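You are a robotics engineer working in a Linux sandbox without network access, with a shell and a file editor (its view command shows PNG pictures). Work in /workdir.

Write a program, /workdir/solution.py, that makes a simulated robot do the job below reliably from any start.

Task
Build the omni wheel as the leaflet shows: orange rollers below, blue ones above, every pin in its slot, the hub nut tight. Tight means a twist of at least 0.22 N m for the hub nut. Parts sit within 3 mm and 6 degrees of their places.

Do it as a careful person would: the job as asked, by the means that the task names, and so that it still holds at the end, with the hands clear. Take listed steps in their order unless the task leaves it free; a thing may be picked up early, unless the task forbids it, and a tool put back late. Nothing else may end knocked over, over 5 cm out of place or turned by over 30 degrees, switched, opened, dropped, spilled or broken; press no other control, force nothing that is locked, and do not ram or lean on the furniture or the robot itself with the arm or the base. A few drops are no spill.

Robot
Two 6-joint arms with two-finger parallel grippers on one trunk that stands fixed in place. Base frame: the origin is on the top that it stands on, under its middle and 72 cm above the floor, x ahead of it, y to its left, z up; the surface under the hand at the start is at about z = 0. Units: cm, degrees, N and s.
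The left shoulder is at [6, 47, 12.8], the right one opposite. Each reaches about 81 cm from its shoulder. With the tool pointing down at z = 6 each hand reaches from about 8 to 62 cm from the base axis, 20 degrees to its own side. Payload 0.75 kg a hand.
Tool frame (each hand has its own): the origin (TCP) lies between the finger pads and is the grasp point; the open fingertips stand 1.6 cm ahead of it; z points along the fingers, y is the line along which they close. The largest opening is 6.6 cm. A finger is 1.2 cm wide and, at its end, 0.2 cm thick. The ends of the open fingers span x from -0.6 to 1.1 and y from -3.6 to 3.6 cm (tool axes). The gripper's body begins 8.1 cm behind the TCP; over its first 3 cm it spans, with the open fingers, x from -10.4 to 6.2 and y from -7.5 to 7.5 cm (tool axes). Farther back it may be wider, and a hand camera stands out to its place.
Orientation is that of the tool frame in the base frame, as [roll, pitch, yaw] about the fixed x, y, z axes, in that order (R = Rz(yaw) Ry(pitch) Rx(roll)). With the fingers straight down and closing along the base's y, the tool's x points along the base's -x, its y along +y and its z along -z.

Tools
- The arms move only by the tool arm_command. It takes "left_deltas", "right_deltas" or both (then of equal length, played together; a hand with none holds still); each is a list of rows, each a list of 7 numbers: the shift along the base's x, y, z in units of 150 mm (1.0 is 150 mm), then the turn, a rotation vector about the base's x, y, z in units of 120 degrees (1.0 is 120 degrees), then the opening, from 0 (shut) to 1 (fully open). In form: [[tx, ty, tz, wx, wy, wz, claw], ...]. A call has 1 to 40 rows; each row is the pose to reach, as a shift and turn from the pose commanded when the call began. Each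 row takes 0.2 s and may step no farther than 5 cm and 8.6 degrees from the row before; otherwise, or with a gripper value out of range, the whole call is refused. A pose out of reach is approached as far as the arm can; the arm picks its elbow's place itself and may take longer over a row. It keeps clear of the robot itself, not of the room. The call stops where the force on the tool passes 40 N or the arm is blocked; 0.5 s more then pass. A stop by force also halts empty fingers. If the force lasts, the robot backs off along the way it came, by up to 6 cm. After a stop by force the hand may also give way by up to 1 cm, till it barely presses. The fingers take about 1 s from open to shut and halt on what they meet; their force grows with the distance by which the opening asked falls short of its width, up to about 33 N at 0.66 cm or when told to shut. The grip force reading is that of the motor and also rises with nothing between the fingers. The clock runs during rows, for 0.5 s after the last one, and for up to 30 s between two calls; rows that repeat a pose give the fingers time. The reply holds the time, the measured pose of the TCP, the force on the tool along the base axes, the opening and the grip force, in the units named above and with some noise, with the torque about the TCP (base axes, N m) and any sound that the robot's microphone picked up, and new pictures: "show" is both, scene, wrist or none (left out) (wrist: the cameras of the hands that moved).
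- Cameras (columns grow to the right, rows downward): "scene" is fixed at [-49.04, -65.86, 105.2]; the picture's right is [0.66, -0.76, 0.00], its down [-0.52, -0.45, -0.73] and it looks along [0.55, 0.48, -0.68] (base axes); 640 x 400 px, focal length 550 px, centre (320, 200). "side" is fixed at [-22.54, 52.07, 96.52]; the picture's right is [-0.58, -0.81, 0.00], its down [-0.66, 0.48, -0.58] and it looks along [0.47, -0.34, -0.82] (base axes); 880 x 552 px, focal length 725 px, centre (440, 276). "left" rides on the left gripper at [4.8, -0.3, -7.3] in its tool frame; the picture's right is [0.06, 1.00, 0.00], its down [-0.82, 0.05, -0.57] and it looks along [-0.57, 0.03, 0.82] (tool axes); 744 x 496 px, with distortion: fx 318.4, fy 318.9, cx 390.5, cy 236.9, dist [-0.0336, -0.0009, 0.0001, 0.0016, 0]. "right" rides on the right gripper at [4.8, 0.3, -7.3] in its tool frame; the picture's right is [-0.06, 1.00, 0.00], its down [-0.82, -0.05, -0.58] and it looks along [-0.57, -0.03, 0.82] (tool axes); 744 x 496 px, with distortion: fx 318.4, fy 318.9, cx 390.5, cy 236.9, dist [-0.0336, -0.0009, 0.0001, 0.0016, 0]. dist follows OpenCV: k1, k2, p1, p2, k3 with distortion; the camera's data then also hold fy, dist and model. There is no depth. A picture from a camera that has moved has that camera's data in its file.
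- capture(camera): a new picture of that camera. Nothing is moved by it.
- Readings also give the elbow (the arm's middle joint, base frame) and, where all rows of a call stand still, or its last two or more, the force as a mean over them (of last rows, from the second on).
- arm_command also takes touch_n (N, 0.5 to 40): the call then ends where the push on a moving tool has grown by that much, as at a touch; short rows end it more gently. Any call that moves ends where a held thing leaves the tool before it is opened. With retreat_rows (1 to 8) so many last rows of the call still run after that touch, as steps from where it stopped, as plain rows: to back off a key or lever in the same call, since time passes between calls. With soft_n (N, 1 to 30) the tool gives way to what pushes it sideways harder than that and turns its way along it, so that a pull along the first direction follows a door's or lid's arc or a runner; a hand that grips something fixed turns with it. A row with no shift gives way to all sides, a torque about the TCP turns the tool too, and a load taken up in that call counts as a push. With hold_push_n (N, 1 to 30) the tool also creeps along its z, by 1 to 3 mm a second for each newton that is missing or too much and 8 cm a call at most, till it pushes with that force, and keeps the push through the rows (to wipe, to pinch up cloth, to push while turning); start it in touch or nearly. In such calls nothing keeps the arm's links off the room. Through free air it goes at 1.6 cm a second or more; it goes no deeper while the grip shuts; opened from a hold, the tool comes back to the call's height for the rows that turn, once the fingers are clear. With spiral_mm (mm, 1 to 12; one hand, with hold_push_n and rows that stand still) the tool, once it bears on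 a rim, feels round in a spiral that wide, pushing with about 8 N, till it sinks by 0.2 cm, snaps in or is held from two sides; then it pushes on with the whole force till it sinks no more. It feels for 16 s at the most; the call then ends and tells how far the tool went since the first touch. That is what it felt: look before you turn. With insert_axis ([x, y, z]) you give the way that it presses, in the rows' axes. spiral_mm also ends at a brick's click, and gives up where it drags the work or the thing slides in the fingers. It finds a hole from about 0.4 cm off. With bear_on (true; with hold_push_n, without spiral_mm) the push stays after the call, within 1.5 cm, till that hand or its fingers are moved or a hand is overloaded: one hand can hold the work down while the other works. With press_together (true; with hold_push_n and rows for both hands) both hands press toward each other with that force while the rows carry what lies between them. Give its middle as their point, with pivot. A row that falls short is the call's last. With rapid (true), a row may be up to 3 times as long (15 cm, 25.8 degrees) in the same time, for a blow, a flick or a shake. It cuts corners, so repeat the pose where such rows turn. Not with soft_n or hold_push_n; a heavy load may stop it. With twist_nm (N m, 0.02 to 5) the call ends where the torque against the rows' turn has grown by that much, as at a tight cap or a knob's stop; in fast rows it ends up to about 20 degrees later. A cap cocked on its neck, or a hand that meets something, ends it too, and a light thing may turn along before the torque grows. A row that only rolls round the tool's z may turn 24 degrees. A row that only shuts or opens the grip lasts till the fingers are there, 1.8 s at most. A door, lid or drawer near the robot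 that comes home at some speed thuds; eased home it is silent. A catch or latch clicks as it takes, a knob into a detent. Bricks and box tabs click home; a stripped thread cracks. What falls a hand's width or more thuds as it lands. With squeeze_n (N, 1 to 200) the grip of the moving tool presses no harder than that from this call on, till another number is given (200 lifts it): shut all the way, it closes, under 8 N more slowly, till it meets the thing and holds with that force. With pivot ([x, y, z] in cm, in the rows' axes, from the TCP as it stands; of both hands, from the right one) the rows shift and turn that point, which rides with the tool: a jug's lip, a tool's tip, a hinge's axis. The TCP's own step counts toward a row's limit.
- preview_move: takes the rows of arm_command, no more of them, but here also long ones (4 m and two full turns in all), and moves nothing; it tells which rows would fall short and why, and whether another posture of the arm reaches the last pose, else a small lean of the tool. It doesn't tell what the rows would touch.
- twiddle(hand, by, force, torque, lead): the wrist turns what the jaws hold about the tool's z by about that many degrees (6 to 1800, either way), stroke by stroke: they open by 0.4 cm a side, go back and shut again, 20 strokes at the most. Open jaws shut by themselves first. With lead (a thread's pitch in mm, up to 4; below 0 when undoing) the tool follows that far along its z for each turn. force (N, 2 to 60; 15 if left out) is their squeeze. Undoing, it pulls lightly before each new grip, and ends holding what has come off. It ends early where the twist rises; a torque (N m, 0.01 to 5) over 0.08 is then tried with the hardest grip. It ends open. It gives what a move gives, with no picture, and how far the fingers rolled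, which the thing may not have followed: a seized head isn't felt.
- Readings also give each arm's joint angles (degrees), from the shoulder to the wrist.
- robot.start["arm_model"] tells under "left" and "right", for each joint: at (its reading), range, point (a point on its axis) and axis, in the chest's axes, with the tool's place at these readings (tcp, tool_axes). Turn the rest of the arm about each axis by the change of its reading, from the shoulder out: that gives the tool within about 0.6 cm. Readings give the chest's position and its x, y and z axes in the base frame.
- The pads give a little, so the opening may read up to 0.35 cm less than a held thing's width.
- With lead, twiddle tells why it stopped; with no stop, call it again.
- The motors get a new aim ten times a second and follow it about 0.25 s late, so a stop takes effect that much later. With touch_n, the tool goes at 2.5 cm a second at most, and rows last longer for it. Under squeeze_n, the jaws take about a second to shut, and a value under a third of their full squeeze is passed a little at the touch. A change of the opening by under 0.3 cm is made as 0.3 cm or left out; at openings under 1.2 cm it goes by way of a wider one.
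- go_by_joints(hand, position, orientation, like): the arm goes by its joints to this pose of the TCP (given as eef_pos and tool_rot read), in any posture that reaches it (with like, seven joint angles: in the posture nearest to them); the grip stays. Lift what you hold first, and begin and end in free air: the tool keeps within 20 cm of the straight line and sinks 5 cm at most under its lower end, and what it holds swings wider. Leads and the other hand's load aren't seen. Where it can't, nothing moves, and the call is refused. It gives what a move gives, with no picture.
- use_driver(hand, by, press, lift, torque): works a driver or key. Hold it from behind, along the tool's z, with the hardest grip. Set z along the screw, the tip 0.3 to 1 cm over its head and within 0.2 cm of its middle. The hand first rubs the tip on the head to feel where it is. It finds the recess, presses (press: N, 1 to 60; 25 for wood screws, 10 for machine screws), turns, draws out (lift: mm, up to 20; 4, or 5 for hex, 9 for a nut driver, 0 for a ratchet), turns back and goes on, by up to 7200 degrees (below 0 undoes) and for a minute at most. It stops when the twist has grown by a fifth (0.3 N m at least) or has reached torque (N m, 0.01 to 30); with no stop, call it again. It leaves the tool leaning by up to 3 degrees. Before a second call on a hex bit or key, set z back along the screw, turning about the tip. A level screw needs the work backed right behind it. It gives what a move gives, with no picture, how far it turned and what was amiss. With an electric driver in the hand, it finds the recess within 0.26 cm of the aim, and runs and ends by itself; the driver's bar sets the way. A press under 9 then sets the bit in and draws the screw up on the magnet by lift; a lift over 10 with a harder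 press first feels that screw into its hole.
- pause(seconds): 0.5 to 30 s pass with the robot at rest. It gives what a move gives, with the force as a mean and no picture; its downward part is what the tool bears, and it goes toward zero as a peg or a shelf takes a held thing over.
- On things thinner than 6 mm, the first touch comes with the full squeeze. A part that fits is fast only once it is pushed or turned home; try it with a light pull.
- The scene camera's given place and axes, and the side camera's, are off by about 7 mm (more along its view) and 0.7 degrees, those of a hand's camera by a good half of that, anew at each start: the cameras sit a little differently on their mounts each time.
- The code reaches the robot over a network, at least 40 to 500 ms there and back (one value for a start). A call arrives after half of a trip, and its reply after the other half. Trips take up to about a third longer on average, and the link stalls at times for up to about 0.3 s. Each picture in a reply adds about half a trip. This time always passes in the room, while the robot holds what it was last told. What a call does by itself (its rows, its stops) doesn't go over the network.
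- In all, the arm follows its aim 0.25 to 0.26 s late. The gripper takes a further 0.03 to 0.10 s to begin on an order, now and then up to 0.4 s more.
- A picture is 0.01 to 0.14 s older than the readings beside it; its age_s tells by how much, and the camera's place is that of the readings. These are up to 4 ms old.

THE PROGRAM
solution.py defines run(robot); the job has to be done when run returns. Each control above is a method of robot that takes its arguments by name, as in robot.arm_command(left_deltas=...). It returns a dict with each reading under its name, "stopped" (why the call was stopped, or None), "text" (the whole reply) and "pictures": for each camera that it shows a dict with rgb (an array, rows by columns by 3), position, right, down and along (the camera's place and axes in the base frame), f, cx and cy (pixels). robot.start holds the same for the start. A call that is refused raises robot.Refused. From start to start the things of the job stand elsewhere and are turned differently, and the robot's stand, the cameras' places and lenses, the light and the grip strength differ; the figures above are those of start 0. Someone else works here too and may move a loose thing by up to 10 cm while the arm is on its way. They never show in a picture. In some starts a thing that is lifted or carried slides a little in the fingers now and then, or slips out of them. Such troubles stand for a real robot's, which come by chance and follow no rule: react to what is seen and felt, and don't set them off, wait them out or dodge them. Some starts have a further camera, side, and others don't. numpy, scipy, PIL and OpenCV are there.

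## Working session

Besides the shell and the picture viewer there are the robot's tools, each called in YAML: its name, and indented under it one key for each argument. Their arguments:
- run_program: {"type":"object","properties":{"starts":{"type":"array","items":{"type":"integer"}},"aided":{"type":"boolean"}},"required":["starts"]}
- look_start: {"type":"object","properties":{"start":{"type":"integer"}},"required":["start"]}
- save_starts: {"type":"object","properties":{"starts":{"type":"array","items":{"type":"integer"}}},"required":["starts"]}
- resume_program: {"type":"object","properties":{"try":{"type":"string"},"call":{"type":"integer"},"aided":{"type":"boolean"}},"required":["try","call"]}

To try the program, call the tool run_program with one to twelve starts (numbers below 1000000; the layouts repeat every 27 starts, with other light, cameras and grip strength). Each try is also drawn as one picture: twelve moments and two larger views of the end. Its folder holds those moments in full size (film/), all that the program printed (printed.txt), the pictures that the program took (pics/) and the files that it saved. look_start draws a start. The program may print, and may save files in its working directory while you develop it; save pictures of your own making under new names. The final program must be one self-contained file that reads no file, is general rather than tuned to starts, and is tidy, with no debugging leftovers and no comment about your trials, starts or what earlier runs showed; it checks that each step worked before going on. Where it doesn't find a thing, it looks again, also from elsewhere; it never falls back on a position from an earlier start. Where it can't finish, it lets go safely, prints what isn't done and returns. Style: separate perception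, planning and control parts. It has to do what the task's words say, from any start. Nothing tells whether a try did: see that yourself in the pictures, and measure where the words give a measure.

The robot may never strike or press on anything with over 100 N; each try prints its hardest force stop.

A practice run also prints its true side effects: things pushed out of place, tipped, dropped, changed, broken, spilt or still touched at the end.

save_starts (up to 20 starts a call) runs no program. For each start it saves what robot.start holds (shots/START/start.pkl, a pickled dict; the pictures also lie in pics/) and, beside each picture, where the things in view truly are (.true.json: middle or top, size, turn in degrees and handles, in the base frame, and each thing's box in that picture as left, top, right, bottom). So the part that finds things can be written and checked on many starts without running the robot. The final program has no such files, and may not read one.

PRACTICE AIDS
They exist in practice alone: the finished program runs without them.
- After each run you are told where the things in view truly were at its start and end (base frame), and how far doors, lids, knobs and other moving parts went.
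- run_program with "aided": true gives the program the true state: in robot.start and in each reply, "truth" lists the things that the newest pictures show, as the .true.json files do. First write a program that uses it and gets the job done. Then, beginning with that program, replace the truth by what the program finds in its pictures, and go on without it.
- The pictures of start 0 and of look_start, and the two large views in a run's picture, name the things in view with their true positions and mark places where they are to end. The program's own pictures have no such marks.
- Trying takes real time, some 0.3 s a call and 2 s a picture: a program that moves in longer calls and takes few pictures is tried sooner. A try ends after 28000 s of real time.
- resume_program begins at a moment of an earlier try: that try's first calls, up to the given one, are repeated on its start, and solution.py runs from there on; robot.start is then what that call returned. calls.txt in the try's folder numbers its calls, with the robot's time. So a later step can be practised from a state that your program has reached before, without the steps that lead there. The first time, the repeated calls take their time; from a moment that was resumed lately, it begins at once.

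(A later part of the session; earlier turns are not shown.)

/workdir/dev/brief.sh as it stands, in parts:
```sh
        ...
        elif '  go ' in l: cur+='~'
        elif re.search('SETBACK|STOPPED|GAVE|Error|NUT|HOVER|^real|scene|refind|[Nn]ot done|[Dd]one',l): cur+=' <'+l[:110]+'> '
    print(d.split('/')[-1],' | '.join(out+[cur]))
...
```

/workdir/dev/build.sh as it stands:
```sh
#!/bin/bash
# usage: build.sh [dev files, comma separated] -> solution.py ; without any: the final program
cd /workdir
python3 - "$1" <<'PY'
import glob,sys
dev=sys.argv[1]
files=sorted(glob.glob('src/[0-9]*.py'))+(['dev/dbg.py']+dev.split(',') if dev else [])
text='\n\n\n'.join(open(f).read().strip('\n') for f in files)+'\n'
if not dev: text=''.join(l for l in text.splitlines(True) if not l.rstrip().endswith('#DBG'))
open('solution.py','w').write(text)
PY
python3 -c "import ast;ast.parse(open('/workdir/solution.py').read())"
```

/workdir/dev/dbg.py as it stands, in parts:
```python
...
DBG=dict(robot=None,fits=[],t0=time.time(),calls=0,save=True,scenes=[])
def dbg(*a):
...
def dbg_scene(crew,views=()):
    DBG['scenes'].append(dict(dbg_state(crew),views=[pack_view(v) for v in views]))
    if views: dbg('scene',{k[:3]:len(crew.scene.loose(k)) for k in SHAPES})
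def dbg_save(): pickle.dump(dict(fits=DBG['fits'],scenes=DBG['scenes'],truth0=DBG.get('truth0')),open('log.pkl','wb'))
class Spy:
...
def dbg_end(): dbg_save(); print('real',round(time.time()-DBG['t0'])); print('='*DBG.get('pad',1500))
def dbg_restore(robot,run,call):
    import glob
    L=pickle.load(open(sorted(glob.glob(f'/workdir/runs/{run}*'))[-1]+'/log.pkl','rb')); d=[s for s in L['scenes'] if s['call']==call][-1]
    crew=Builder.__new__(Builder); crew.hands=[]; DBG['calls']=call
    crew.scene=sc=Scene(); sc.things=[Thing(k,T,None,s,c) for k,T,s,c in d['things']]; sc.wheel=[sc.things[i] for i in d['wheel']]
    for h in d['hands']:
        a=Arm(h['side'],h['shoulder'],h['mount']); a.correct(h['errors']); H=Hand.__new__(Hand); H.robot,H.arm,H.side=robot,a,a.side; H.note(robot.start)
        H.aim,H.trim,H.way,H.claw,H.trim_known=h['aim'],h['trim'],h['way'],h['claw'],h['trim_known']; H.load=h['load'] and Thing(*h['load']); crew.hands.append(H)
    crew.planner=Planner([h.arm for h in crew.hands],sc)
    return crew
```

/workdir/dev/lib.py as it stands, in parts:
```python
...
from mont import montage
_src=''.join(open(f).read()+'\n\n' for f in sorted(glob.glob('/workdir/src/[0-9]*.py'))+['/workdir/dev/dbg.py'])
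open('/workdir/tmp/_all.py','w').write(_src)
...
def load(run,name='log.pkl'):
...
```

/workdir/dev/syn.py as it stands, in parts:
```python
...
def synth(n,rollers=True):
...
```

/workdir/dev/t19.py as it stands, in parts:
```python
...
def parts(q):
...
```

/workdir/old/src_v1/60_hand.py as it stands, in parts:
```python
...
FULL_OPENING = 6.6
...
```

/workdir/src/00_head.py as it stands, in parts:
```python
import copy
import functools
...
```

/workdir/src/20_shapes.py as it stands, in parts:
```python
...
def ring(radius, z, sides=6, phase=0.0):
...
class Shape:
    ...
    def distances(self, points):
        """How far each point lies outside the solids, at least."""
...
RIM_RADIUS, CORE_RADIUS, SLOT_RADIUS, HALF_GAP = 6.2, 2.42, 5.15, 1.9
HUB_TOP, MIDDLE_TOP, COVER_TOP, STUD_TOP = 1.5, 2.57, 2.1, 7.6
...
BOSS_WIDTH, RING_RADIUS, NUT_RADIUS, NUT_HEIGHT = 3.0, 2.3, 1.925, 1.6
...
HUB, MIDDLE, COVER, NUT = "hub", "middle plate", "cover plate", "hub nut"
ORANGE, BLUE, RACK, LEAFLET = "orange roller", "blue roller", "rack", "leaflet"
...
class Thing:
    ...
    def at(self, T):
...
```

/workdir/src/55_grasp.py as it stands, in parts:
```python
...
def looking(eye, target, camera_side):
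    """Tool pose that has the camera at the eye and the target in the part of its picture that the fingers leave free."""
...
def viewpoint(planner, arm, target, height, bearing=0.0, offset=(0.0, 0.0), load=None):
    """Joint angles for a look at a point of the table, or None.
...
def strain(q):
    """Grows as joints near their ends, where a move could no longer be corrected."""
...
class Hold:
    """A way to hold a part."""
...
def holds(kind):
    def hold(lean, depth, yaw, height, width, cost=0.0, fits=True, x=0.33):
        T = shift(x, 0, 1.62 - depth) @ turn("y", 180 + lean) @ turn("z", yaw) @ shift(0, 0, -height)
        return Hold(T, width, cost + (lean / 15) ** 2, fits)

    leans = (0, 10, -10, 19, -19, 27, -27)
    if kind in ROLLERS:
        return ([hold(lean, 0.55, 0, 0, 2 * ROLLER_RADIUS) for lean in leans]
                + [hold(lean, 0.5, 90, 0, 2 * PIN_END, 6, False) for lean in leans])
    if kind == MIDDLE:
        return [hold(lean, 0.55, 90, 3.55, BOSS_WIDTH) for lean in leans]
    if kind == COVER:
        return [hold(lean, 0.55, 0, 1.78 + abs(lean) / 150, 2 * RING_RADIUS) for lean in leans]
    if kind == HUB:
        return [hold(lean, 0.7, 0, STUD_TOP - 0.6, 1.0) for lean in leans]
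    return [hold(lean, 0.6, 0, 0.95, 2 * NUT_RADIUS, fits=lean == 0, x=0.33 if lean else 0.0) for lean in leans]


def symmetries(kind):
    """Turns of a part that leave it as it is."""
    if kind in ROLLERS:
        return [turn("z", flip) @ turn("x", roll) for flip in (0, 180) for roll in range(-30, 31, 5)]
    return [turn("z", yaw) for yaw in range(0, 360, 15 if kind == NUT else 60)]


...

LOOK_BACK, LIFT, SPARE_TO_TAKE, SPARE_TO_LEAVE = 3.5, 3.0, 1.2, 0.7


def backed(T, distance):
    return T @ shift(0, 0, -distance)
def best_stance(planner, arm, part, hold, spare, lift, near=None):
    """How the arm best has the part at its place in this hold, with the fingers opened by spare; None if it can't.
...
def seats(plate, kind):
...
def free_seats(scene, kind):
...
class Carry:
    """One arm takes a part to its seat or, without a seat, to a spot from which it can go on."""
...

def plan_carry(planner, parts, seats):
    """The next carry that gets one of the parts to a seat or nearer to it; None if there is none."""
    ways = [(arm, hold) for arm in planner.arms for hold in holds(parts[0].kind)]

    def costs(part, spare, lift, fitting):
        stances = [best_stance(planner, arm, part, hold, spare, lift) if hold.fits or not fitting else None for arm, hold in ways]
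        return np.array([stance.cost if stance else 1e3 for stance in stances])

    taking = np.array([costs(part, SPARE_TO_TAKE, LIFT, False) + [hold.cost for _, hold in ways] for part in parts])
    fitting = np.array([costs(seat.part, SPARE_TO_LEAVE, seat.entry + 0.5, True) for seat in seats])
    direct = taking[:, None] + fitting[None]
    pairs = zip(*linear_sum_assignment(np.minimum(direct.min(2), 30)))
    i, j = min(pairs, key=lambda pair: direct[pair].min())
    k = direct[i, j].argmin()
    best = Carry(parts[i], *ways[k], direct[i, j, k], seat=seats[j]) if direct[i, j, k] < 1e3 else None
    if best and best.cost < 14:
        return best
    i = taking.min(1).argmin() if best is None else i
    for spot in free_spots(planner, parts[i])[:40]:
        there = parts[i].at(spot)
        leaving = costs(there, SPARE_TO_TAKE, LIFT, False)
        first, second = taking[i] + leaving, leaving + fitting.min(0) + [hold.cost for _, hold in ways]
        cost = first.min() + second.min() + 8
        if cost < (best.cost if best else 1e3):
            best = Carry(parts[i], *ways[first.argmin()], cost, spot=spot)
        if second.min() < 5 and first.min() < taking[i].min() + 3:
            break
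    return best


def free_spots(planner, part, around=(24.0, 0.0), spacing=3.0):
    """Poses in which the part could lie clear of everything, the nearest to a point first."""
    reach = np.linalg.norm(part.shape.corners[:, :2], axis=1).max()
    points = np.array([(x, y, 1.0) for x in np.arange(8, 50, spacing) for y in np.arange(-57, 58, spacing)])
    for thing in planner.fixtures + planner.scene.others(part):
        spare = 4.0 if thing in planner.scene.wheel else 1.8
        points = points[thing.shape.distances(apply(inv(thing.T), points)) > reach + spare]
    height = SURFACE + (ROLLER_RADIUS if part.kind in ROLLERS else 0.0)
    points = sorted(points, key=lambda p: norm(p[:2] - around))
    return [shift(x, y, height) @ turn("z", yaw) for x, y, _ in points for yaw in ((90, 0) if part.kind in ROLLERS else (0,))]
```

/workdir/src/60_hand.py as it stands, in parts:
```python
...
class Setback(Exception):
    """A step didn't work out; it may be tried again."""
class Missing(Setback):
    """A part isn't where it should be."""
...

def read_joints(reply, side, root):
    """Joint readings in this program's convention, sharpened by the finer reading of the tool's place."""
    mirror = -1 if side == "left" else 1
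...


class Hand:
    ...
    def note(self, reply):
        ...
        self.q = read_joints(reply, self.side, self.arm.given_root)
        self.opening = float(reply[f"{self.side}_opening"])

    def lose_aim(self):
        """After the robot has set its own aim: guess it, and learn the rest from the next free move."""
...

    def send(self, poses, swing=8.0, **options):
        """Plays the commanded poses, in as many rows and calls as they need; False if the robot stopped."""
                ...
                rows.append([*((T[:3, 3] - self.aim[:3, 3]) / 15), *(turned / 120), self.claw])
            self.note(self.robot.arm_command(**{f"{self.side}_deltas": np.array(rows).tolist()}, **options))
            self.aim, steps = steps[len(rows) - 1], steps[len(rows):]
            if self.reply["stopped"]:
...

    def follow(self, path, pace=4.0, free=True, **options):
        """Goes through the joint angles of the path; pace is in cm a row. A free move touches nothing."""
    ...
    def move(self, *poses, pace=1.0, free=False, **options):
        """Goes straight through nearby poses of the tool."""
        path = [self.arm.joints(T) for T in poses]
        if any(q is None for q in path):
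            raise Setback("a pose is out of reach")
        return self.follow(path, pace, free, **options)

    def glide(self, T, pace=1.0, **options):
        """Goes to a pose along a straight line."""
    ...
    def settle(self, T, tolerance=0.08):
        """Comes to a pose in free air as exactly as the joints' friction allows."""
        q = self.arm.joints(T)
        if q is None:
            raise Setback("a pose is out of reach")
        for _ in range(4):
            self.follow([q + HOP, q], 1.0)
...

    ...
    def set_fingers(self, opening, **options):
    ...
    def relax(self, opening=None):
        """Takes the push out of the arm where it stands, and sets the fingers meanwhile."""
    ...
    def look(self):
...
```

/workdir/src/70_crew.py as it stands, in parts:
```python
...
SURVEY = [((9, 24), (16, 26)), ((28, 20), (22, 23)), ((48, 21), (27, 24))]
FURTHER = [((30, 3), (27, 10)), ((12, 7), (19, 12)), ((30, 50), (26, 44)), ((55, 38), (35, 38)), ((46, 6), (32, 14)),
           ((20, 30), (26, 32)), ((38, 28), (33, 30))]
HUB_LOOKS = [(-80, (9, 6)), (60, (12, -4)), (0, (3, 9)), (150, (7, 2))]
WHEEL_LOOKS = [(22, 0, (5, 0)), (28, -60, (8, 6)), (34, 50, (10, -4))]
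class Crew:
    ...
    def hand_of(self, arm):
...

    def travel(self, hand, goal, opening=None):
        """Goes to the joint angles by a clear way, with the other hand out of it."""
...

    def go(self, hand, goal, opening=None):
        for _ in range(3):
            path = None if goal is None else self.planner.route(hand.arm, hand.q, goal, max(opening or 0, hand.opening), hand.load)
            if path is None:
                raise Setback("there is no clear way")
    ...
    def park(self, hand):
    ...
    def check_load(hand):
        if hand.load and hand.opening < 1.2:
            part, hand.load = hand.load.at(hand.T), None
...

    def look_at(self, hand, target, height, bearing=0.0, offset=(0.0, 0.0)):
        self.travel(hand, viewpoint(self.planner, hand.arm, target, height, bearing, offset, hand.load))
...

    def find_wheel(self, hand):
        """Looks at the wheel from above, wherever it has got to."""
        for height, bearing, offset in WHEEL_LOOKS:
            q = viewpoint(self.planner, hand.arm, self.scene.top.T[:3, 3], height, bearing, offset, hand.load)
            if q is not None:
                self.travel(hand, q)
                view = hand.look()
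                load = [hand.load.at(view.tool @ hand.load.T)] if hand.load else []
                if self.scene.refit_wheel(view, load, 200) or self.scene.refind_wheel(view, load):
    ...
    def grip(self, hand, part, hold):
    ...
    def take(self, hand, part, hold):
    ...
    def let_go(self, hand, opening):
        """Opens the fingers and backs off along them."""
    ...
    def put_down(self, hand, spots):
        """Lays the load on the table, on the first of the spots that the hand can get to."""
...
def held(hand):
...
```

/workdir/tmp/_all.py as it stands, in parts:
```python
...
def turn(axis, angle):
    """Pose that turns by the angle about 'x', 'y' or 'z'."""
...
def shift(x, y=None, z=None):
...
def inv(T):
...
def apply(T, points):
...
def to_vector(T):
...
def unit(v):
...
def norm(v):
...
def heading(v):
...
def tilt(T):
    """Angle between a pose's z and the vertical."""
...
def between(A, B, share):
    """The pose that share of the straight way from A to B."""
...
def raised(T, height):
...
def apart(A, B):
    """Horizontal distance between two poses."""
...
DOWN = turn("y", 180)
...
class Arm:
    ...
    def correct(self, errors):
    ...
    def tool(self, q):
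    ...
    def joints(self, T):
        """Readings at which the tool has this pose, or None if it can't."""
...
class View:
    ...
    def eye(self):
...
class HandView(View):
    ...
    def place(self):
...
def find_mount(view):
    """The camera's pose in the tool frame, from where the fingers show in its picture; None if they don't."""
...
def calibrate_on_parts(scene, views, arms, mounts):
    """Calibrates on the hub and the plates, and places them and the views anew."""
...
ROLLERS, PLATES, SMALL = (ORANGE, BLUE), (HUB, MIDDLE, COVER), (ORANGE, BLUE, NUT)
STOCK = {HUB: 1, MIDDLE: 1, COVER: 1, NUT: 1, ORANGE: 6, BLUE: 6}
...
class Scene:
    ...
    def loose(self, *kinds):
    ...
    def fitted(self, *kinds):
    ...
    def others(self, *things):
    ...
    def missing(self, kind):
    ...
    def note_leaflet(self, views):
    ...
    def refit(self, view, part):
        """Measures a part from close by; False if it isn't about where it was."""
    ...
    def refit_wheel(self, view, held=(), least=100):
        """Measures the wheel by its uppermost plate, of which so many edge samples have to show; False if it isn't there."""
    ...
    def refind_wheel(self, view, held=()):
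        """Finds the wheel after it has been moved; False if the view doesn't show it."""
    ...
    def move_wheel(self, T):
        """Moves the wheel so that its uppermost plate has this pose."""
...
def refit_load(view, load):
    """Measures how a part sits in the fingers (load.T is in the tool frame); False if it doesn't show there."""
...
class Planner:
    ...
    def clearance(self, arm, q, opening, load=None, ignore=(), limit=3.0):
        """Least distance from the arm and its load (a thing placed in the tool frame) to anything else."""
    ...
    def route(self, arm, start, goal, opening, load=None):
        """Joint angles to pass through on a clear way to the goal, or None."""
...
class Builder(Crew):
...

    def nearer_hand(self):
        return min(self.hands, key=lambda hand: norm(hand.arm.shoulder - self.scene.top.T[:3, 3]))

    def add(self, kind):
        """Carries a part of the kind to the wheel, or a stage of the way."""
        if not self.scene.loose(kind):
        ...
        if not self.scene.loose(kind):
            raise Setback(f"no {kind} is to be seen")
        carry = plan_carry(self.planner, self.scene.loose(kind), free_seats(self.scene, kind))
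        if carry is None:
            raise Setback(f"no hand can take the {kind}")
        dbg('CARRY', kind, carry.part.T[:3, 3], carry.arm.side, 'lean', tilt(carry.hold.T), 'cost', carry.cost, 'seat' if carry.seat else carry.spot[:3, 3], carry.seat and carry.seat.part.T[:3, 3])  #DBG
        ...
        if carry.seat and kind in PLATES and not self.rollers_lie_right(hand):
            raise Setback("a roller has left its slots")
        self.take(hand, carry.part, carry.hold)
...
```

```bash
cd /workdir && python3 - <<'EOF'
def sub(p,a,b,n=1):
    s=open(p).read(); assert s.count(a)>=1,(p,a); open(p,'w').write(s.replace(a,b) if n==0 else s.replace(a,b,n))
# ---- planning
p='src/55_grasp.py'
sub(p,"hold(lean, 0.7, 0, STUD_TOP - 0.6, 1.0)","hold(lean, 0.7, 0, STUD_TOP - 0.4, 1.0)")
sub(p,'''range(0, 360, 15 if kind == NUT else 60)]''','''range(0, 360, 15 if kind == NUT else 60)]''')
s=open(p).read(); i=s.index('def plan_carry'); j=s.index('def free_spots')
s=s[:i]+'''def ways_to_hold(planner, kind):
    return [(arm, hold) for arm in planner.arms for hold in holds(kind)]


def stance_costs(planner, part, spare, lift, fitting=False):
    """How awkward the part's place is for each arm and hold."""
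    stances = [best_stance(planner, arm, part, hold, spare, lift) if hold.fits or not fitting else None
               for arm, hold in ways_to_hold(planner, part.kind)]
    return np.array([stance.cost if stance else NO_WAY for stance in stances])


def seat_costs(planner, seats):
    return np.array([stance_costs(planner, seat.part, SPARE_TO_LEAVE, seat.entry + 0.5, True) for seat in seats])


def plan_carry(planner, parts, seats, failed=(), aside=False):
    """The next carry that gets one of the parts to a seat or nearer to it; None if there is none.

    Carries like those that have failed are shunned. With aside, the part is to go to a spot in any case.
    """
    ways = ways_to_hold(planner, parts[0].kind)
    extra = np.array([hold.cost for _, hold in ways])
    taking = np.array([stance_costs(planner, part, SPARE_TO_TAKE, LIFT) + extra for part in parts])
    for carry, (i, part), (k, (arm, hold)) in itertools.product(failed, enumerate(parts), enumerate(ways)):
        if carry.part.kind == part.kind and apart(carry.part.T, part.T) < 3 and carry.arm is arm:
            taking[i, k] += 3 if np.allclose(carry.hold.T, hold.T) else 1
    fitting = seat_costs(planner, seats)
    direct = taking[:, None] + fitting[None] + NO_WAY * aside
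    i, j = min(zip(*linear_sum_assignment(np.minimum(direct.min(2), 30))), key=lambda pair: direct[pair].min())
    k = direct[i, j].argmin()
    best = Carry(parts[i], *ways[k], direct[i, j, k], seat=seats[j]) if direct[i, j, k] < NO_WAY else None
    if best and best.cost < 14:
        return best
    i = taking.min(1).argmin() if best is None else i
    for spot in free_spots(planner, parts[i])[:40]:
        leaving = stance_costs(planner, parts[i].at(spot), SPARE_TO_TAKE, LIFT)
        first, second = taking[i] + leaving, leaving + fitting.min(0) + extra
        cost = first.min() + second.min() + 8
        if cost < (best.cost if best else NO_WAY):
            best = Carry(parts[i], *ways[first.argmin()], cost, spot=spot)
        if second.min() < fitting.min() + 4 and first.min() < taking[i].min() + 3:
            break
    return best


def plan_shift(planner, kind):
    """A carry that moves the wheel if the hands can hardly get at a free seat for the kind; else None."""
    scene = planner.scene
    hub, top = scene.wheel[0], scene.top.T

    def worst():
        return seat_costs(planner, free_seats(scene, kind)).min(1).max()

    best, least = None, worst() - 4
    if least < 7:
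        return None
    taking = stance_costs(planner, hub, SPARE_TO_TAKE, LIFT) + [hold.cost for _, hold in ways_to_hold(planner, HUB)]
    start, way = hub.T, HANDY_SPOT - hub.T[:2, 3]
    for distance in np.arange(0, min(norm(way) + 1, 16), 2.0):
        moved = shift(*(distance * unit(way)), 0) @ start
        rim = apply(moved, ring(RIM_RADIUS, 1.0, 24))
        if distance and any(thing.shape.distances(apply(inv(thing.T), rim)).min() < 1.5 for thing in scene.others(*scene.wheel)):
            break
        for yaw in (0, 20, -20):
            scene.move_wheel(moved @ turn("z", yaw) @ inv(start) @ top)
            both = taking + stance_costs(planner, hub, SPARE_TO_TAKE, LIFT)
            cost = max(worst(), both.min() / 2) + distance / 3
            if cost < least:
                best, least = Carry(hub, *ways_to_hold(planner, HUB)[both.argmin()], cost, spot=hub.T), cost
        scene.move_wheel(top)
        if least < 5 + distance / 3:
            break
    return best


'''+s[j:]
s=s.replace("def free_spots(planner, part, around=(24.0, 0.0), spacing=3.0):","def free_spots(planner, part, around=HANDY_SPOT, spacing=3.0):")
s=s.replace('''LOOK_BACK, LIFT, SPARE_TO_TAKE, SPARE_TO_LEAVE = 3.5, 3.0, 1.2, 0.7
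''','''LOOK_BACK, LIFT, SPARE_TO_TAKE, SPARE_TO_LEAVE = 3.5, 3.0, 1.2, 0.7
NO_WAY = 1e3
HANDY_SPOT = np.array([26.0, 0.0])   # both hands reach it well
''')
s+='''

def upright(arm, point, spin=0.0):
    """Joint angles that have the tool at the point, straight down, with the wrist at that spin."""
    q = arm.joints(shift(point) @ turn("z", heading(point - arm.shoulder)) @ DOWN)
    return None if q is None else np.r_[q[:5], spin]


def spin_range(planner, arm, q):
    """Between which angles the wrist can spin from q without meeting anything but the wheel."""
    def is_clear(spin):
        return planner.clearance(arm, np.r_[q[:5], spin], FULL_OPENING, ignore=planner.scene.wheel) > 0.8

    return [[q[5], *itertools.takewhile(is_clear, np.linspace(q[5], end, 20))][-1] for end in (-155, 155)]
'''
open(p,'w').write(s)
# ---- hand
p='src/60_hand.py'
sub(p,'''        self.opening = float(reply[f"{self.side}_opening"])
''','''        self.opening = float(reply[f"{self.side}_opening"])
        self.twist = float(reply[f"{self.side}_wrist_torque"][2])   # against a clockwise turn, seen from above
''')
sub(p,'''            self.note(self.robot.arm_command(**{f"{self.side}_deltas": np.array(rows).tolist()}, **options))
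''','''            try:
                self.note(self.robot.arm_command(**{f"{self.side}_deltas": np.array(rows).tolist()}))
            except self.robot.Refused as refusal:
                raise Setback(f"the robot refused a move: {refusal}") from refusal
''')
s=open(p).read().replace(", **options","")
s=s.replace('''        path = [self.arm.joints(T) for T in poses]
        if any(q is None for q in path):
            raise Setback("a pose is out of reach")
        return self.follow(path, pace, free)''','''        return self.follow([reachable(self.arm.joints(T)) for T in poses], pace, free)''')
s=s.replace('''        q = self.arm.joints(T)
        if q is None:
            raise Setback("a pose is out of reach")
''','''        q = reachable(self.arm.joints(T))
''')
s=s.replace('''def read_joints(''','''def reachable(q):
    if q is None:
        raise Setback("a pose is out of reach")
    return q


def read_joints(''')
open(p,'w').write(s)
# ---- crew
p='src/70_crew.py'
sub(p,"hand.opening < 1.2","hand.opening < 0.7")
sub(p,'''            path = None if goal is None else self.planner.route(hand.arm, hand.q, goal, max(opening or 0, hand.opening), hand.load)
''','''            path = self.planner.route(hand.arm, hand.q, reachable(goal), max(opening or 0, hand.opening), hand.load)
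''')
s=open(p).read(); i=s.index('    def look_at('); j=s.index('    def find_wheel(')
s=s[:i]+'''    def look_from(self, hand, q):
        """A picture from these joint angles, or None if the hand can't get there."""
        try:
            self.travel(hand, q, None if hand.load else FULL_OPENING)
        except Missing:
            raise
        except Setback:
            return None
        return hand.look()

    def look_at(self, hand, target, height, bearing=0.0, offset=(0.0, 0.0)):
        return self.look_from(hand, viewpoint(self.planner, hand.arm, target, height, bearing, offset, hand.load))

    def overview(self, hand, target, eye):
        mirror = (1, np.sign(hand.arm.shoulder[1]))
        T = looking((*np.multiply(eye, mirror), 41), (*np.multiply(target, mirror), 0), np.array([-1.0, 0, 0]))
        return self.look_from(hand, hand.arm.joints(T))

    def survey(self):
        """Calibrates both arms on the hub and finds everything on the table."""
        scene, views, mounts = self.scene, [], []
        for hand in self.hands:
            own = [view for spot in SURVEY if (view := self.overview(hand, *spot))]
            mount = next((m for view in own if (m := find_mount(view)) is not None), hand.arm.given_mount)
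            hand.arm.correct(np.r_[np.zeros(12), to_vector(inv(hand.arm.given_mount) @ mount)])
            views, mounts = views + own, mounts + [mount]
        for view in views:
            view.place()
        ahead = [view for view in views if view.eye[0] > 22]
        scene.note_leaflet(ahead)
        for view, kind in itertools.product(views, (HUB, COVER, MIDDLE)):
            scene.note(view, kind)
        self.search(HUB)
        if scene.missing(HUB):
            raise Setback("the hub isn't to be seen")
        close = [view for hand in self.hands[::-1] for look in HUB_LOOKS
                 if (view := self.look_at(hand, scene.loose(HUB)[0].T[:3, 3], 25, *look))]
        calibrate_on_parts(scene, views + close, self.planner.arms, mounts)
        scene.wheel = scene.loose(HUB)
        scene.note_leaflet(ahead)
        for kind, view in itertools.product((*ROLLERS, NUT), views + close):
            scene.note(view, kind)
        for view in views:
            scene.note(view, RACK)
        for kind in STOCK:
            self.search(kind)
        dbg_scene(self, views + close)  #DBG

    def search(self, kind, near=None, looks=None):
        """Looks round, beginning near a point, until no part of the kind is missing or the looks are used up."""
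        spots = [(hand, *spot) for spots in (FURTHER, SURVEY) for hand in self.hands for spot in spots if not hand.load]
        if near is not None:
            spots.sort(key=lambda spot: norm(np.multiply(spot[1], (1, np.sign(spot[0].arm.shoulder[1]))) - near[:2]))
        for spot in spots[:looks]:
            if self.scene.missing(kind) <= 0:
                return
            view = self.overview(*spot)
            dbg('  search', kind, spot[0].side, spot[1])  #DBG
            for other in STOCK if view else ():
                if other == kind or other in SMALL:
                    self.scene.note(view, other)
            view and dbg_scene(self, [view])  #DBG

'''+s[j:]
s=s.replace('''        for height, bearing, offset in WHEEL_LOOKS:
            q = viewpoint(self.planner, hand.arm, self.scene.top.T[:3, 3], height, bearing, offset, hand.load)
            if q is not None:
                self.travel(hand, q)
                view = hand.look()
''','''        for look in WHEEL_LOOKS:
            if view := self.look_at(hand, self.scene.top.T[:3, 3], *look):
''')
open(p,'w').write(s)
EOF
cat > src/80_build.py <<'EOF'
# ============================================================================
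# Control, part 3: fitting parts to the wheel
# ============================================================================

PRESS = 0.5   # the soft arm is aimed this far beyond a seat, to push with a few newtons
# Heights over its seat that a part has to get down to in turn: onto the hexagon or the stud that guides it, and home.
GATES = {MIDDLE: (3.3, 0.0), COVER: (0.93, 0.0), NUT: (0.75,)}


class Fitter(Crew):
    # ---- checking ----

    def lies_right(self, view, part, seat):
        """Measures a part at its seat, and enters it as fitted or as loose."""
        scene = self.scene
        seen = scene.refit(view, part)
        error = seat.error(part.T)
        dbg('  RESULT', seen, error)  #DBG
        if seat.kind in ROLLERS:
            right = seen and pin_miss(error) < 0.33 and error[2] < 0.6
        elif seat.kind == NUT:
            right = seen and norm(error[:2]) < 0.6 and error[2] < 1.2
        else:
            right = seen and error[2] < 0.25 and norm(error[3:5]) < 2 and abs(error[5]) < 6
        scene.wheel = [thing for thing in scene.wheel if thing is not part]
        if right:
            if seat.kind in PLATES:
                scene.move_wheel(shift(part.T[:3, 3] - seat.part.T[:3, 3]) @ scene.top.T)
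            part.T = raised(seat.part.T, error[2] if seat.kind == NUT else 0.0)
            scene.wheel.append(part)
        elif not seen:
            scene.things.remove(part)
        return right

    def rollers_lie_right(self, hand):
        view = self.find_wheel(hand)
        kind = ORANGE if self.scene.top.kind == HUB else BLUE
        places = seats(self.scene.top, kind)
        return all([self.lies_right(view, roller, min(places, key=lambda seat: apart(seat.part.T, roller.T)))
                    for roller in self.scene.fitted(kind)])

    def measure(self, hand, least=100):
        """Measures the load and the wheel in one picture; False if the wheel doesn't show where it was."""
        view = hand.look()
        self.check_load(hand)
        if not refit_load(view, hand.load):
            raise Setback(f"the {hand.load.kind} doesn't show in the fingers")
        return self.scene.refit_wheel(view, [hand.load.at(view.tool @ hand.load.T)], least)

    # ---- fitting ----

    def fit(self, hand, seat):
        """Puts the load into its seat and lets go of it."""
        T = self.size_up(hand, seat)
        if seat.kind in PLATES:
            self.travel(hand, hand.arm.joints(raised(T, seat.entry + 0.5)))
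        lower = self.lower_roller if seat.kind in ROLLERS else self.lower_plate
        for _ in range(5):
            T = self.hover(hand, seat, T)
            if lower(hand, seat, T):
                break
            hand.glide(raised(hand.T, seat.entry + 0.3 - seat.error(hand.T @ hand.load.T)[2]))
        else:
            raise Setback(f"the {seat.kind} doesn't go into its place")
        if seat.kind == NUT:
            hand.spin(hand.q, spin_range(self.planner, hand.arm, hand.q)[1], 12, RUNNING_PUSH)
        part = seat.part.at(raised(seat.part.T, 0.7 * (seat.kind == NUT)))
        self.let_go(hand, hand.opening + 0.1 + SPARE_TO_LEAVE)
        self.scene.things.append(part)
        view = hand.look()
        if seat.kind not in PLATES:
            self.scene.refit_wheel(view)
        if not self.lies_right(view, part, seat):
            raise Setback(f"the {seat.kind} doesn't lie right")

    def stance_at(self, hand, seat, near=None):
        stance = best_stance(self.planner, hand.arm, seat.part, held(hand), SPARE_TO_LEAVE, seat.entry + 0.5, near)
        if stance is None:
            raise Setback(f"the {seat.kind} can't be fitted as it is held")
        return stance.T

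    def size_up(self, hand, seat):
        """Brings the load to where the camera sees the wheel past it; returns the tool's pose for the seat."""
        for _ in range(3):
            T = self.stance_at(hand, seat, hand.T)
            if seat.kind in PLATES:
                places = [shift(side * T[:3, 1] * (1, 1, 0)) @ raised(T, seat.entry + 1) for side in (14, -14, 11, -11)]
                places.sort(key=lambda place: norm(place[:3, 3] - hand.arm.shoulder))
            else:
                places = [raised(T, height) for height in (7, 5, 3.5, seat.entry + 0.5)]
            goals = [q for place in places if (q := hand.arm.joints(place)) is not None and strain(q) < 8]
            self.travel(hand, next((q for q in goals if self.planner.clearance(hand.arm, q, hand.opening, hand.load) > 0.3), None))
            if self.measure(hand):
                return self.stance_at(hand, seat, T)
            self.find_wheel(hand)
        raise Setback("the wheel doesn't show")

    def hover(self, hand, seat, T):
        """Holds the load exactly over its seat; returns the tool's pose for the seat."""
        for _ in range(4):
            hand.settle(raised(T, seat.entry))
            self.measure(hand, 1000 if seat.kind == MIDDLE else 100)
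            T = self.stance_at(hand, seat, T)
            error = seat.error(hand.T @ hand.load.T)
            dbg('  hover error', error, 'tilt', tilt(T))  #DBG
            if norm(error[:2]) < 0.14 and norm(error[3:]) < 2.5:
                break
        return T

    def lower_roller(self, hand, seat, T):
        """Presses a roller gently home; False unless both pins are then in or over their slots."""
        hand.glide(raised(T, -PRESS), 0.6)
        self.measure(hand)
        error = seat.error(hand.T @ hand.load.T)
        dbg('  down error', error)  #DBG
        return error[2] < 0.5 and pin_miss(error) < 0.22

    def lower_plate(self, hand, seat, T):
        """Presses a plate or the nut gently down, swaying it where it catches; False if it stays too high."""
        for gate in GATES[seat.kind]:
            aim = raised(T, gate - PRESS)
            for sway in (0, 0.15, 0.3):
                if sway:
                    hand.move(*swaying(aim, (aim @ hand.load.T)[:3, 3], sway), pace=0.7)
                else:
                    hand.glide(aim, 0.6)
                height = seat.error(hand.T @ hand.load.T)[2]
                dbg('  gate', gate, sway, seat.error(hand.T @ hand.load.T))  #DBG
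                if height < gate + 0.22:
                    break
            if height > gate + 0.35:
                return False
        return True

    def shift_wheel(self, hand, hold, spot):
        """Carries the wheel by its stud, just clear of the table, till the hub is on the spot."""
        hub = self.scene.wheel[0]
        self.grip(hand, hub, hold)
        motion = shift(*(spot[:2, 3] - hub.T[:2, 3]), 0) @ hub.T @ turn("z", heading((inv(hub.T) @ spot)[:3, 0])) @ inv(hub.T)
        start, end = hand.T, motion @ hand.T
        try:
            hand.move(raised(start, 1.3), *[raised(between(start, end, share), 1.3) for share in (0.33, 0.67, 1)],
                      raised(end, -0.1), pace=0.5)
            self.scene.move_wheel(motion @ self.scene.top.T)
        finally:
            self.let_go(hand, hold.width + SPARE_TO_TAKE)
        self.find_wheel(hand)


def pin_miss(error):
    """How far to the side of its slot the worse pin of a roller is."""
    return abs(error[1]) + 2.1 * abs(math.radians(error[5]))


def swaying(T, middle, size):
    """Poses round a pose, shifted sideways by the size and turned a little about the upright through a point."""
    return [shift(middle + (x * size, y * size, 0)) @ turn("z", 12 * size * twist) @ shift(-middle) @ T
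            for x, y, twist in ((1, 0, 1), (0, 1, -1), (-1, 0, 1), (0, -1, -1), (0, 0, 0))]
EOF
cat > src/82_nut.py <<'EOF'
# ============================================================================
# Control, part 4: screwing the nut down
# ============================================================================

NUT_HOLD = Hold(shift(0, 0, 2.3) @ DOWN, 2 * NUT_RADIUS, 0.0, True)   # high enough for the fingertips to clear the cover
# Under the running push the wheel slips on the table once the nut is down, which spares the thread.
RUNNING_PUSH, HOLDING_PUSHES = 3.0, (8.0, 14.0, 20.0)
SEATING_TWIST, TIGHT_TWIST = 0.15, 0.42   # N m as read; the job asks for 0.22
MOST_TURNS = 11


class Tightener(Fitter):
    def tighten(self):
        """Turns the nut on the stud, stroke by stroke, until it sits on the cover and is tight."""
        hand, nut = self.nearer_hand(), self.scene.fitted(NUT)[0]
        self.grip(hand, nut, NUT_HOLD)
        low, high = spin_range(self.planner, hand.arm, hand.q)
        try:
            for _ in range(math.ceil(360 * MOST_TURNS / max(high - low, 40))):
                if self.stroke(hand, high):
                    break
                self.grip_anew(hand, nut, low)
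            else:
                raise Setback("the nut doesn't get tight")
        finally:
            self.let_go(hand, NUT_HOLD.width + SPARE_TO_TAKE)
        if self.nut_height(self.find_wheel(hand), nut) > 0.35:
            raise Setback("the nut is fast before it is down")

    def on_stud(self, hand, height, spin=0.0):
        return reachable(upright(hand.arm, np.r_[self.scene.top.T[:2, 3], height], spin))

    def nut_height(self, view, nut):
        seat = seats(self.scene.top, NUT)[0]
        if not self.lies_right(view, nut, seat):
            raise Setback("the nut isn't on the stud")
        return seat.error(nut.T)[2]

    def stroke(self, hand, end):
        """Turns the nut till the wrist is at the end; True if it is tight by then."""
        for spin in np.linspace(hand.q[5], end, 2 + int((end - hand.q[5]) / 160))[1:]:
            hand.spin(self.on_stud(hand, hand.T[2, 3] - 0.03), spin, 20, RUNNING_PUSH)
            dbg('  stroke', spin, hand.q[5], hand.twist, hand.opening)  #DBG
            if hand.twist > SEATING_TWIST and self.pull_tight(hand):
                return True
        return False

    @staticmethod
    def pull_tight(hand):
        """Presses the wheel onto the table and winds the springy wrist up; True if the nut then bears the twist."""
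        q = hand.q
        for push, windup in zip(HOLDING_PUSHES, (2.2, 2.8, 3.2)):
            hand.spin(q, hand.q[5] + windup, 1.0, push)
            dbg('  tight', push, hand.q[5] - q[5], hand.twist)  #DBG
            if hand.twist > TIGHT_TWIST:
                return True
            if hand.twist < SEATING_TWIST:
                break
        return False

    def grip_anew(self, hand, nut, spin):
        """Opens the fingers, turns them back to the spin and shuts them on the nut where it now is."""
        hand.relax()
        hand.set_fingers(NUT_HOLD.width + 1.6)
        hand.spin(self.on_stud(hand, hand.T[2, 3]), spin, 22)
        view = hand.look()
        if not (self.scene.refit_wheel(view) or self.scene.refind_wheel(view)):
            raise Missing("the wheel isn't where it was", self.scene.top)
        self.nut_height(view, nut)
        T = hand.arm.tool(self.on_stud(hand, (nut.T @ inv(NUT_HOLD.T))[2, 3], hand.q[5]))
        if norm(T[:3, 3] - hand.T[:3, 3]) > 0.25:
            hand.settle(T, 0.15)
        hand.set_fingers(0)
        if abs(hand.opening - NUT_HOLD.width) > 0.4:
            raise Setback("the fingers didn't get hold of the nut")
EOF
cat > src/85_job.py <<'EOF'
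# ============================================================================
# Control, part 5: the job, step by step
# ============================================================================

ORDER = (ORANGE, MIDDLE, BLUE, COVER, NUT)
PATIENCE = 12   # setbacks in a row, with the wheel getting no further


class Builder(Tightener):
    def __init__(self, robot):
        super().__init__(robot)
        self.tight, self.failed = False, []

    def unfitted(self):
        return [kind for kind in ORDER if len(self.scene.fitted(kind)) < STOCK[kind]]

    def build(self):
        setback, furthest, tries = None, 0, 0
        while not self.tight:
            if len(self.scene.wheel) > furthest:
                furthest, tries, self.failed = len(self.scene.wheel), 0, []
            if (tries := tries + 1) > PATIENCE:
                raise setback or Setback("the work doesn't get any further")
            dbg_scene(self)  #DBG
            try:
                if setback:
                    self.recover(setback)
                setback = None
                self.step()
            except Setback as trouble:
                dbg('SETBACK', trouble.args[0])  #DBG
                setback = trouble

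    def step(self):
        if not self.scene.wheel:
            self.survey()
        elif self.unfitted():
            self.add(self.unfitted()[0])
        else:
            self.tighten()
            self.tight = True

    def recover(self, setback):
        """Frees the hands, and looks for what has gone missing."""
        if isinstance(setback, Missing) and setback.part not in self.scene.wheel:
            self.scene.things = self.scene.others(setback.part)
        for hand in self.hands:
            if hand.load:
                self.put_down(hand, free_spots(self.planner, hand.load, hand.T[:2, 3]))
        if isinstance(setback, Missing):
            if setback.part in self.scene.wheel:
                self.find_wheel(self.nearer_hand())
            else:
                self.search(setback.part.kind, setback.part.T[:3, 3], 3)

    def add(self, kind):
        """Carries a part of the kind to the wheel, or a stage of the way."""
        scene = self.scene
        if not scene.loose(kind):
            self.search(kind)
        if not scene.loose(kind):
            raise Setback(f"no {kind} is to be seen")
        astray = [part for part in scene.loose(kind) if apart(part.T, scene.top.T) < RIM_RADIUS + 2]
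        if not astray and (carry := plan_shift(self.planner, kind)):
            dbg('SHIFT', carry.part.T[:3, 3], to_vector(inv(carry.part.T) @ carry.spot), carry.arm.side, carry.cost)  #DBG
            self.shift_wheel(self.hand_of(carry.arm), carry.hold, carry.spot)
        carry = plan_carry(self.planner, astray or scene.loose(kind), free_seats(scene, kind), self.failed,
                           aside=bool(astray) and kind in PLATES)
        if carry is None:
            raise Setback(f"no hand can take the {kind}")
        dbg('CARRY', kind, carry.part.T[:3, 3], carry.arm.side, 'lean', tilt(carry.hold.T), 'cost', carry.cost, 'seat' if carry.seat else carry.spot[:3, 3], carry.seat and carry.seat.part.T[:3, 3])  #DBG
        hand = self.hand_of(carry.arm)
        if carry.seat and kind in PLATES and not self.rollers_lie_right(hand):
            raise Setback("a roller has left its slots")
        self.failed.append(carry)   # until the wheel gets further
        self.take(hand, carry.part, carry.hold)
        if carry.seat is None:
            self.put_down(hand, [carry.spot, *free_spots(self.planner, carry.part, carry.spot[:2, 3])])
        else:
            self.fit(hand, carry.seat)

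    def withdraw(self):
        """Lays down whatever is still held, and takes the hands away."""
        for hand in sorted(self.hands, key=lambda hand: hand.T[2, 3]):
            with contextlib.suppress(Setback):
                if hand.load:
                    self.put_down(hand, free_spots(self.planner, hand.load, hand.T[:2, 3]))
            with contextlib.suppress(Setback):
                self.park(hand)
EOF
cat > src/90_main.py <<'EOF'
def run(robot):
    robot = Spy(robot)  #DBG
    builder = Builder(robot)
    try:
        builder.build()
        print("Done: the wheel is built and its nut is tight.")
    except Setback as setback:
        left = [f"fitting the {kind}" for kind in builder.unfitted()] + ["tightening the nut"]
        print(f"Not done, as {setback}: {', '.join(left)}.")
    finally:
        builder.withdraw()
        dbg_end()  #DBG
EOF
python3 - <<'EOF'
def sub(p,a,b):
    s=open(p).read(); assert a in s,(p,a); open(p,'w').write(s.replace(a,b,1))
sub('/workdir/src/00_head.py','import copy','import contextlib\nimport copy')
sub('/workdir/src/70_crew.py','''    def travel(self''','''    def nearer_hand(self):
        return min(self.hands, key=lambda hand: norm(hand.arm.shoulder - self.scene.top.T[:3, 3]))

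    def travel(self''')
sub('/workdir/dev/dbg.py',"crew.hands=[]; DBG","crew.hands=[]; crew.tight=False; crew.failed=[]; DBG")
sub('/workdir/dev/dbg.py',"if views: dbg('scene'","if len(views)>1: dbg('scene'")
sub('/workdir/dev/build.sh',"dev.split(',') if dev else [])","[d for d in dev.split(',') if d!='-'] if dev else [])")
sub('/workdir/dev/brief.sh',"elif re.search('SETBACK|","elif ' stroke ' in l: cur+='t'\n        elif ' tight ' in l: cur+='T'+l.split()[-1]\n        elif re.search('SETBACK|SHIFT|Traceback|")
EOF
cat > dev/t36.py <<'EOF'
from syn import *
for n in map(int,sys.argv[1:]):
    sc,pl=synth(n); t=time.time(); w=seat_costs(pl,free_seats(sc,ORANGE)).min(1); t1=time.time()-t
    c=plan_shift(pl,ORANGE); print(n,sc.wheel[0].T[:2,3],w,round(t1,1),round(time.time()-t,1),c and (to_vector(inv(sc.wheel[0].T)@c.spot),c.arm.side,c.cost))
EOF
cd dev && python3 t36.py 1 3 4 8 12 21
```

```text
1 [19.2 -1.3] [1.37 1.36 1.59 7.07 1.48 1.5 ] 1.6 3.1 None
3 [16.7  7.2] [1.6  1.29 1.3  1.68 3.   7.18] 1.4 2.8 None
4 [19.2 -1.7] [1.7  1.33 1.34 1.54 2.55 5.32] 1.6 3.2 None
8 [19.7  2.3] [1.64 1.3  1.32 1.57 1.43 4.5 ] 1.6 3.1 None
12 [40.6 -4.1] [   2.74    2.43    1.16    0.88 1000.      2.44] 1.0 5.4 (array([ -0.,   0.,   0.,   0.,   0., -20.]), 'right', np.float64(4.205500455915352))
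21 [31.8 -4.6] [1.03 0.83 2.28 1.03 0.85 1.  ] 1.4 2.8 None
```

```bash
cd /workdir && dev/build.sh - && python3 -c "
import ast,sys
src=open('solution.py').read(); g={}; exec(compile(src,'s','exec'),g); print('ok',len(src.splitlines()))"
```

```text
ok 2020
```

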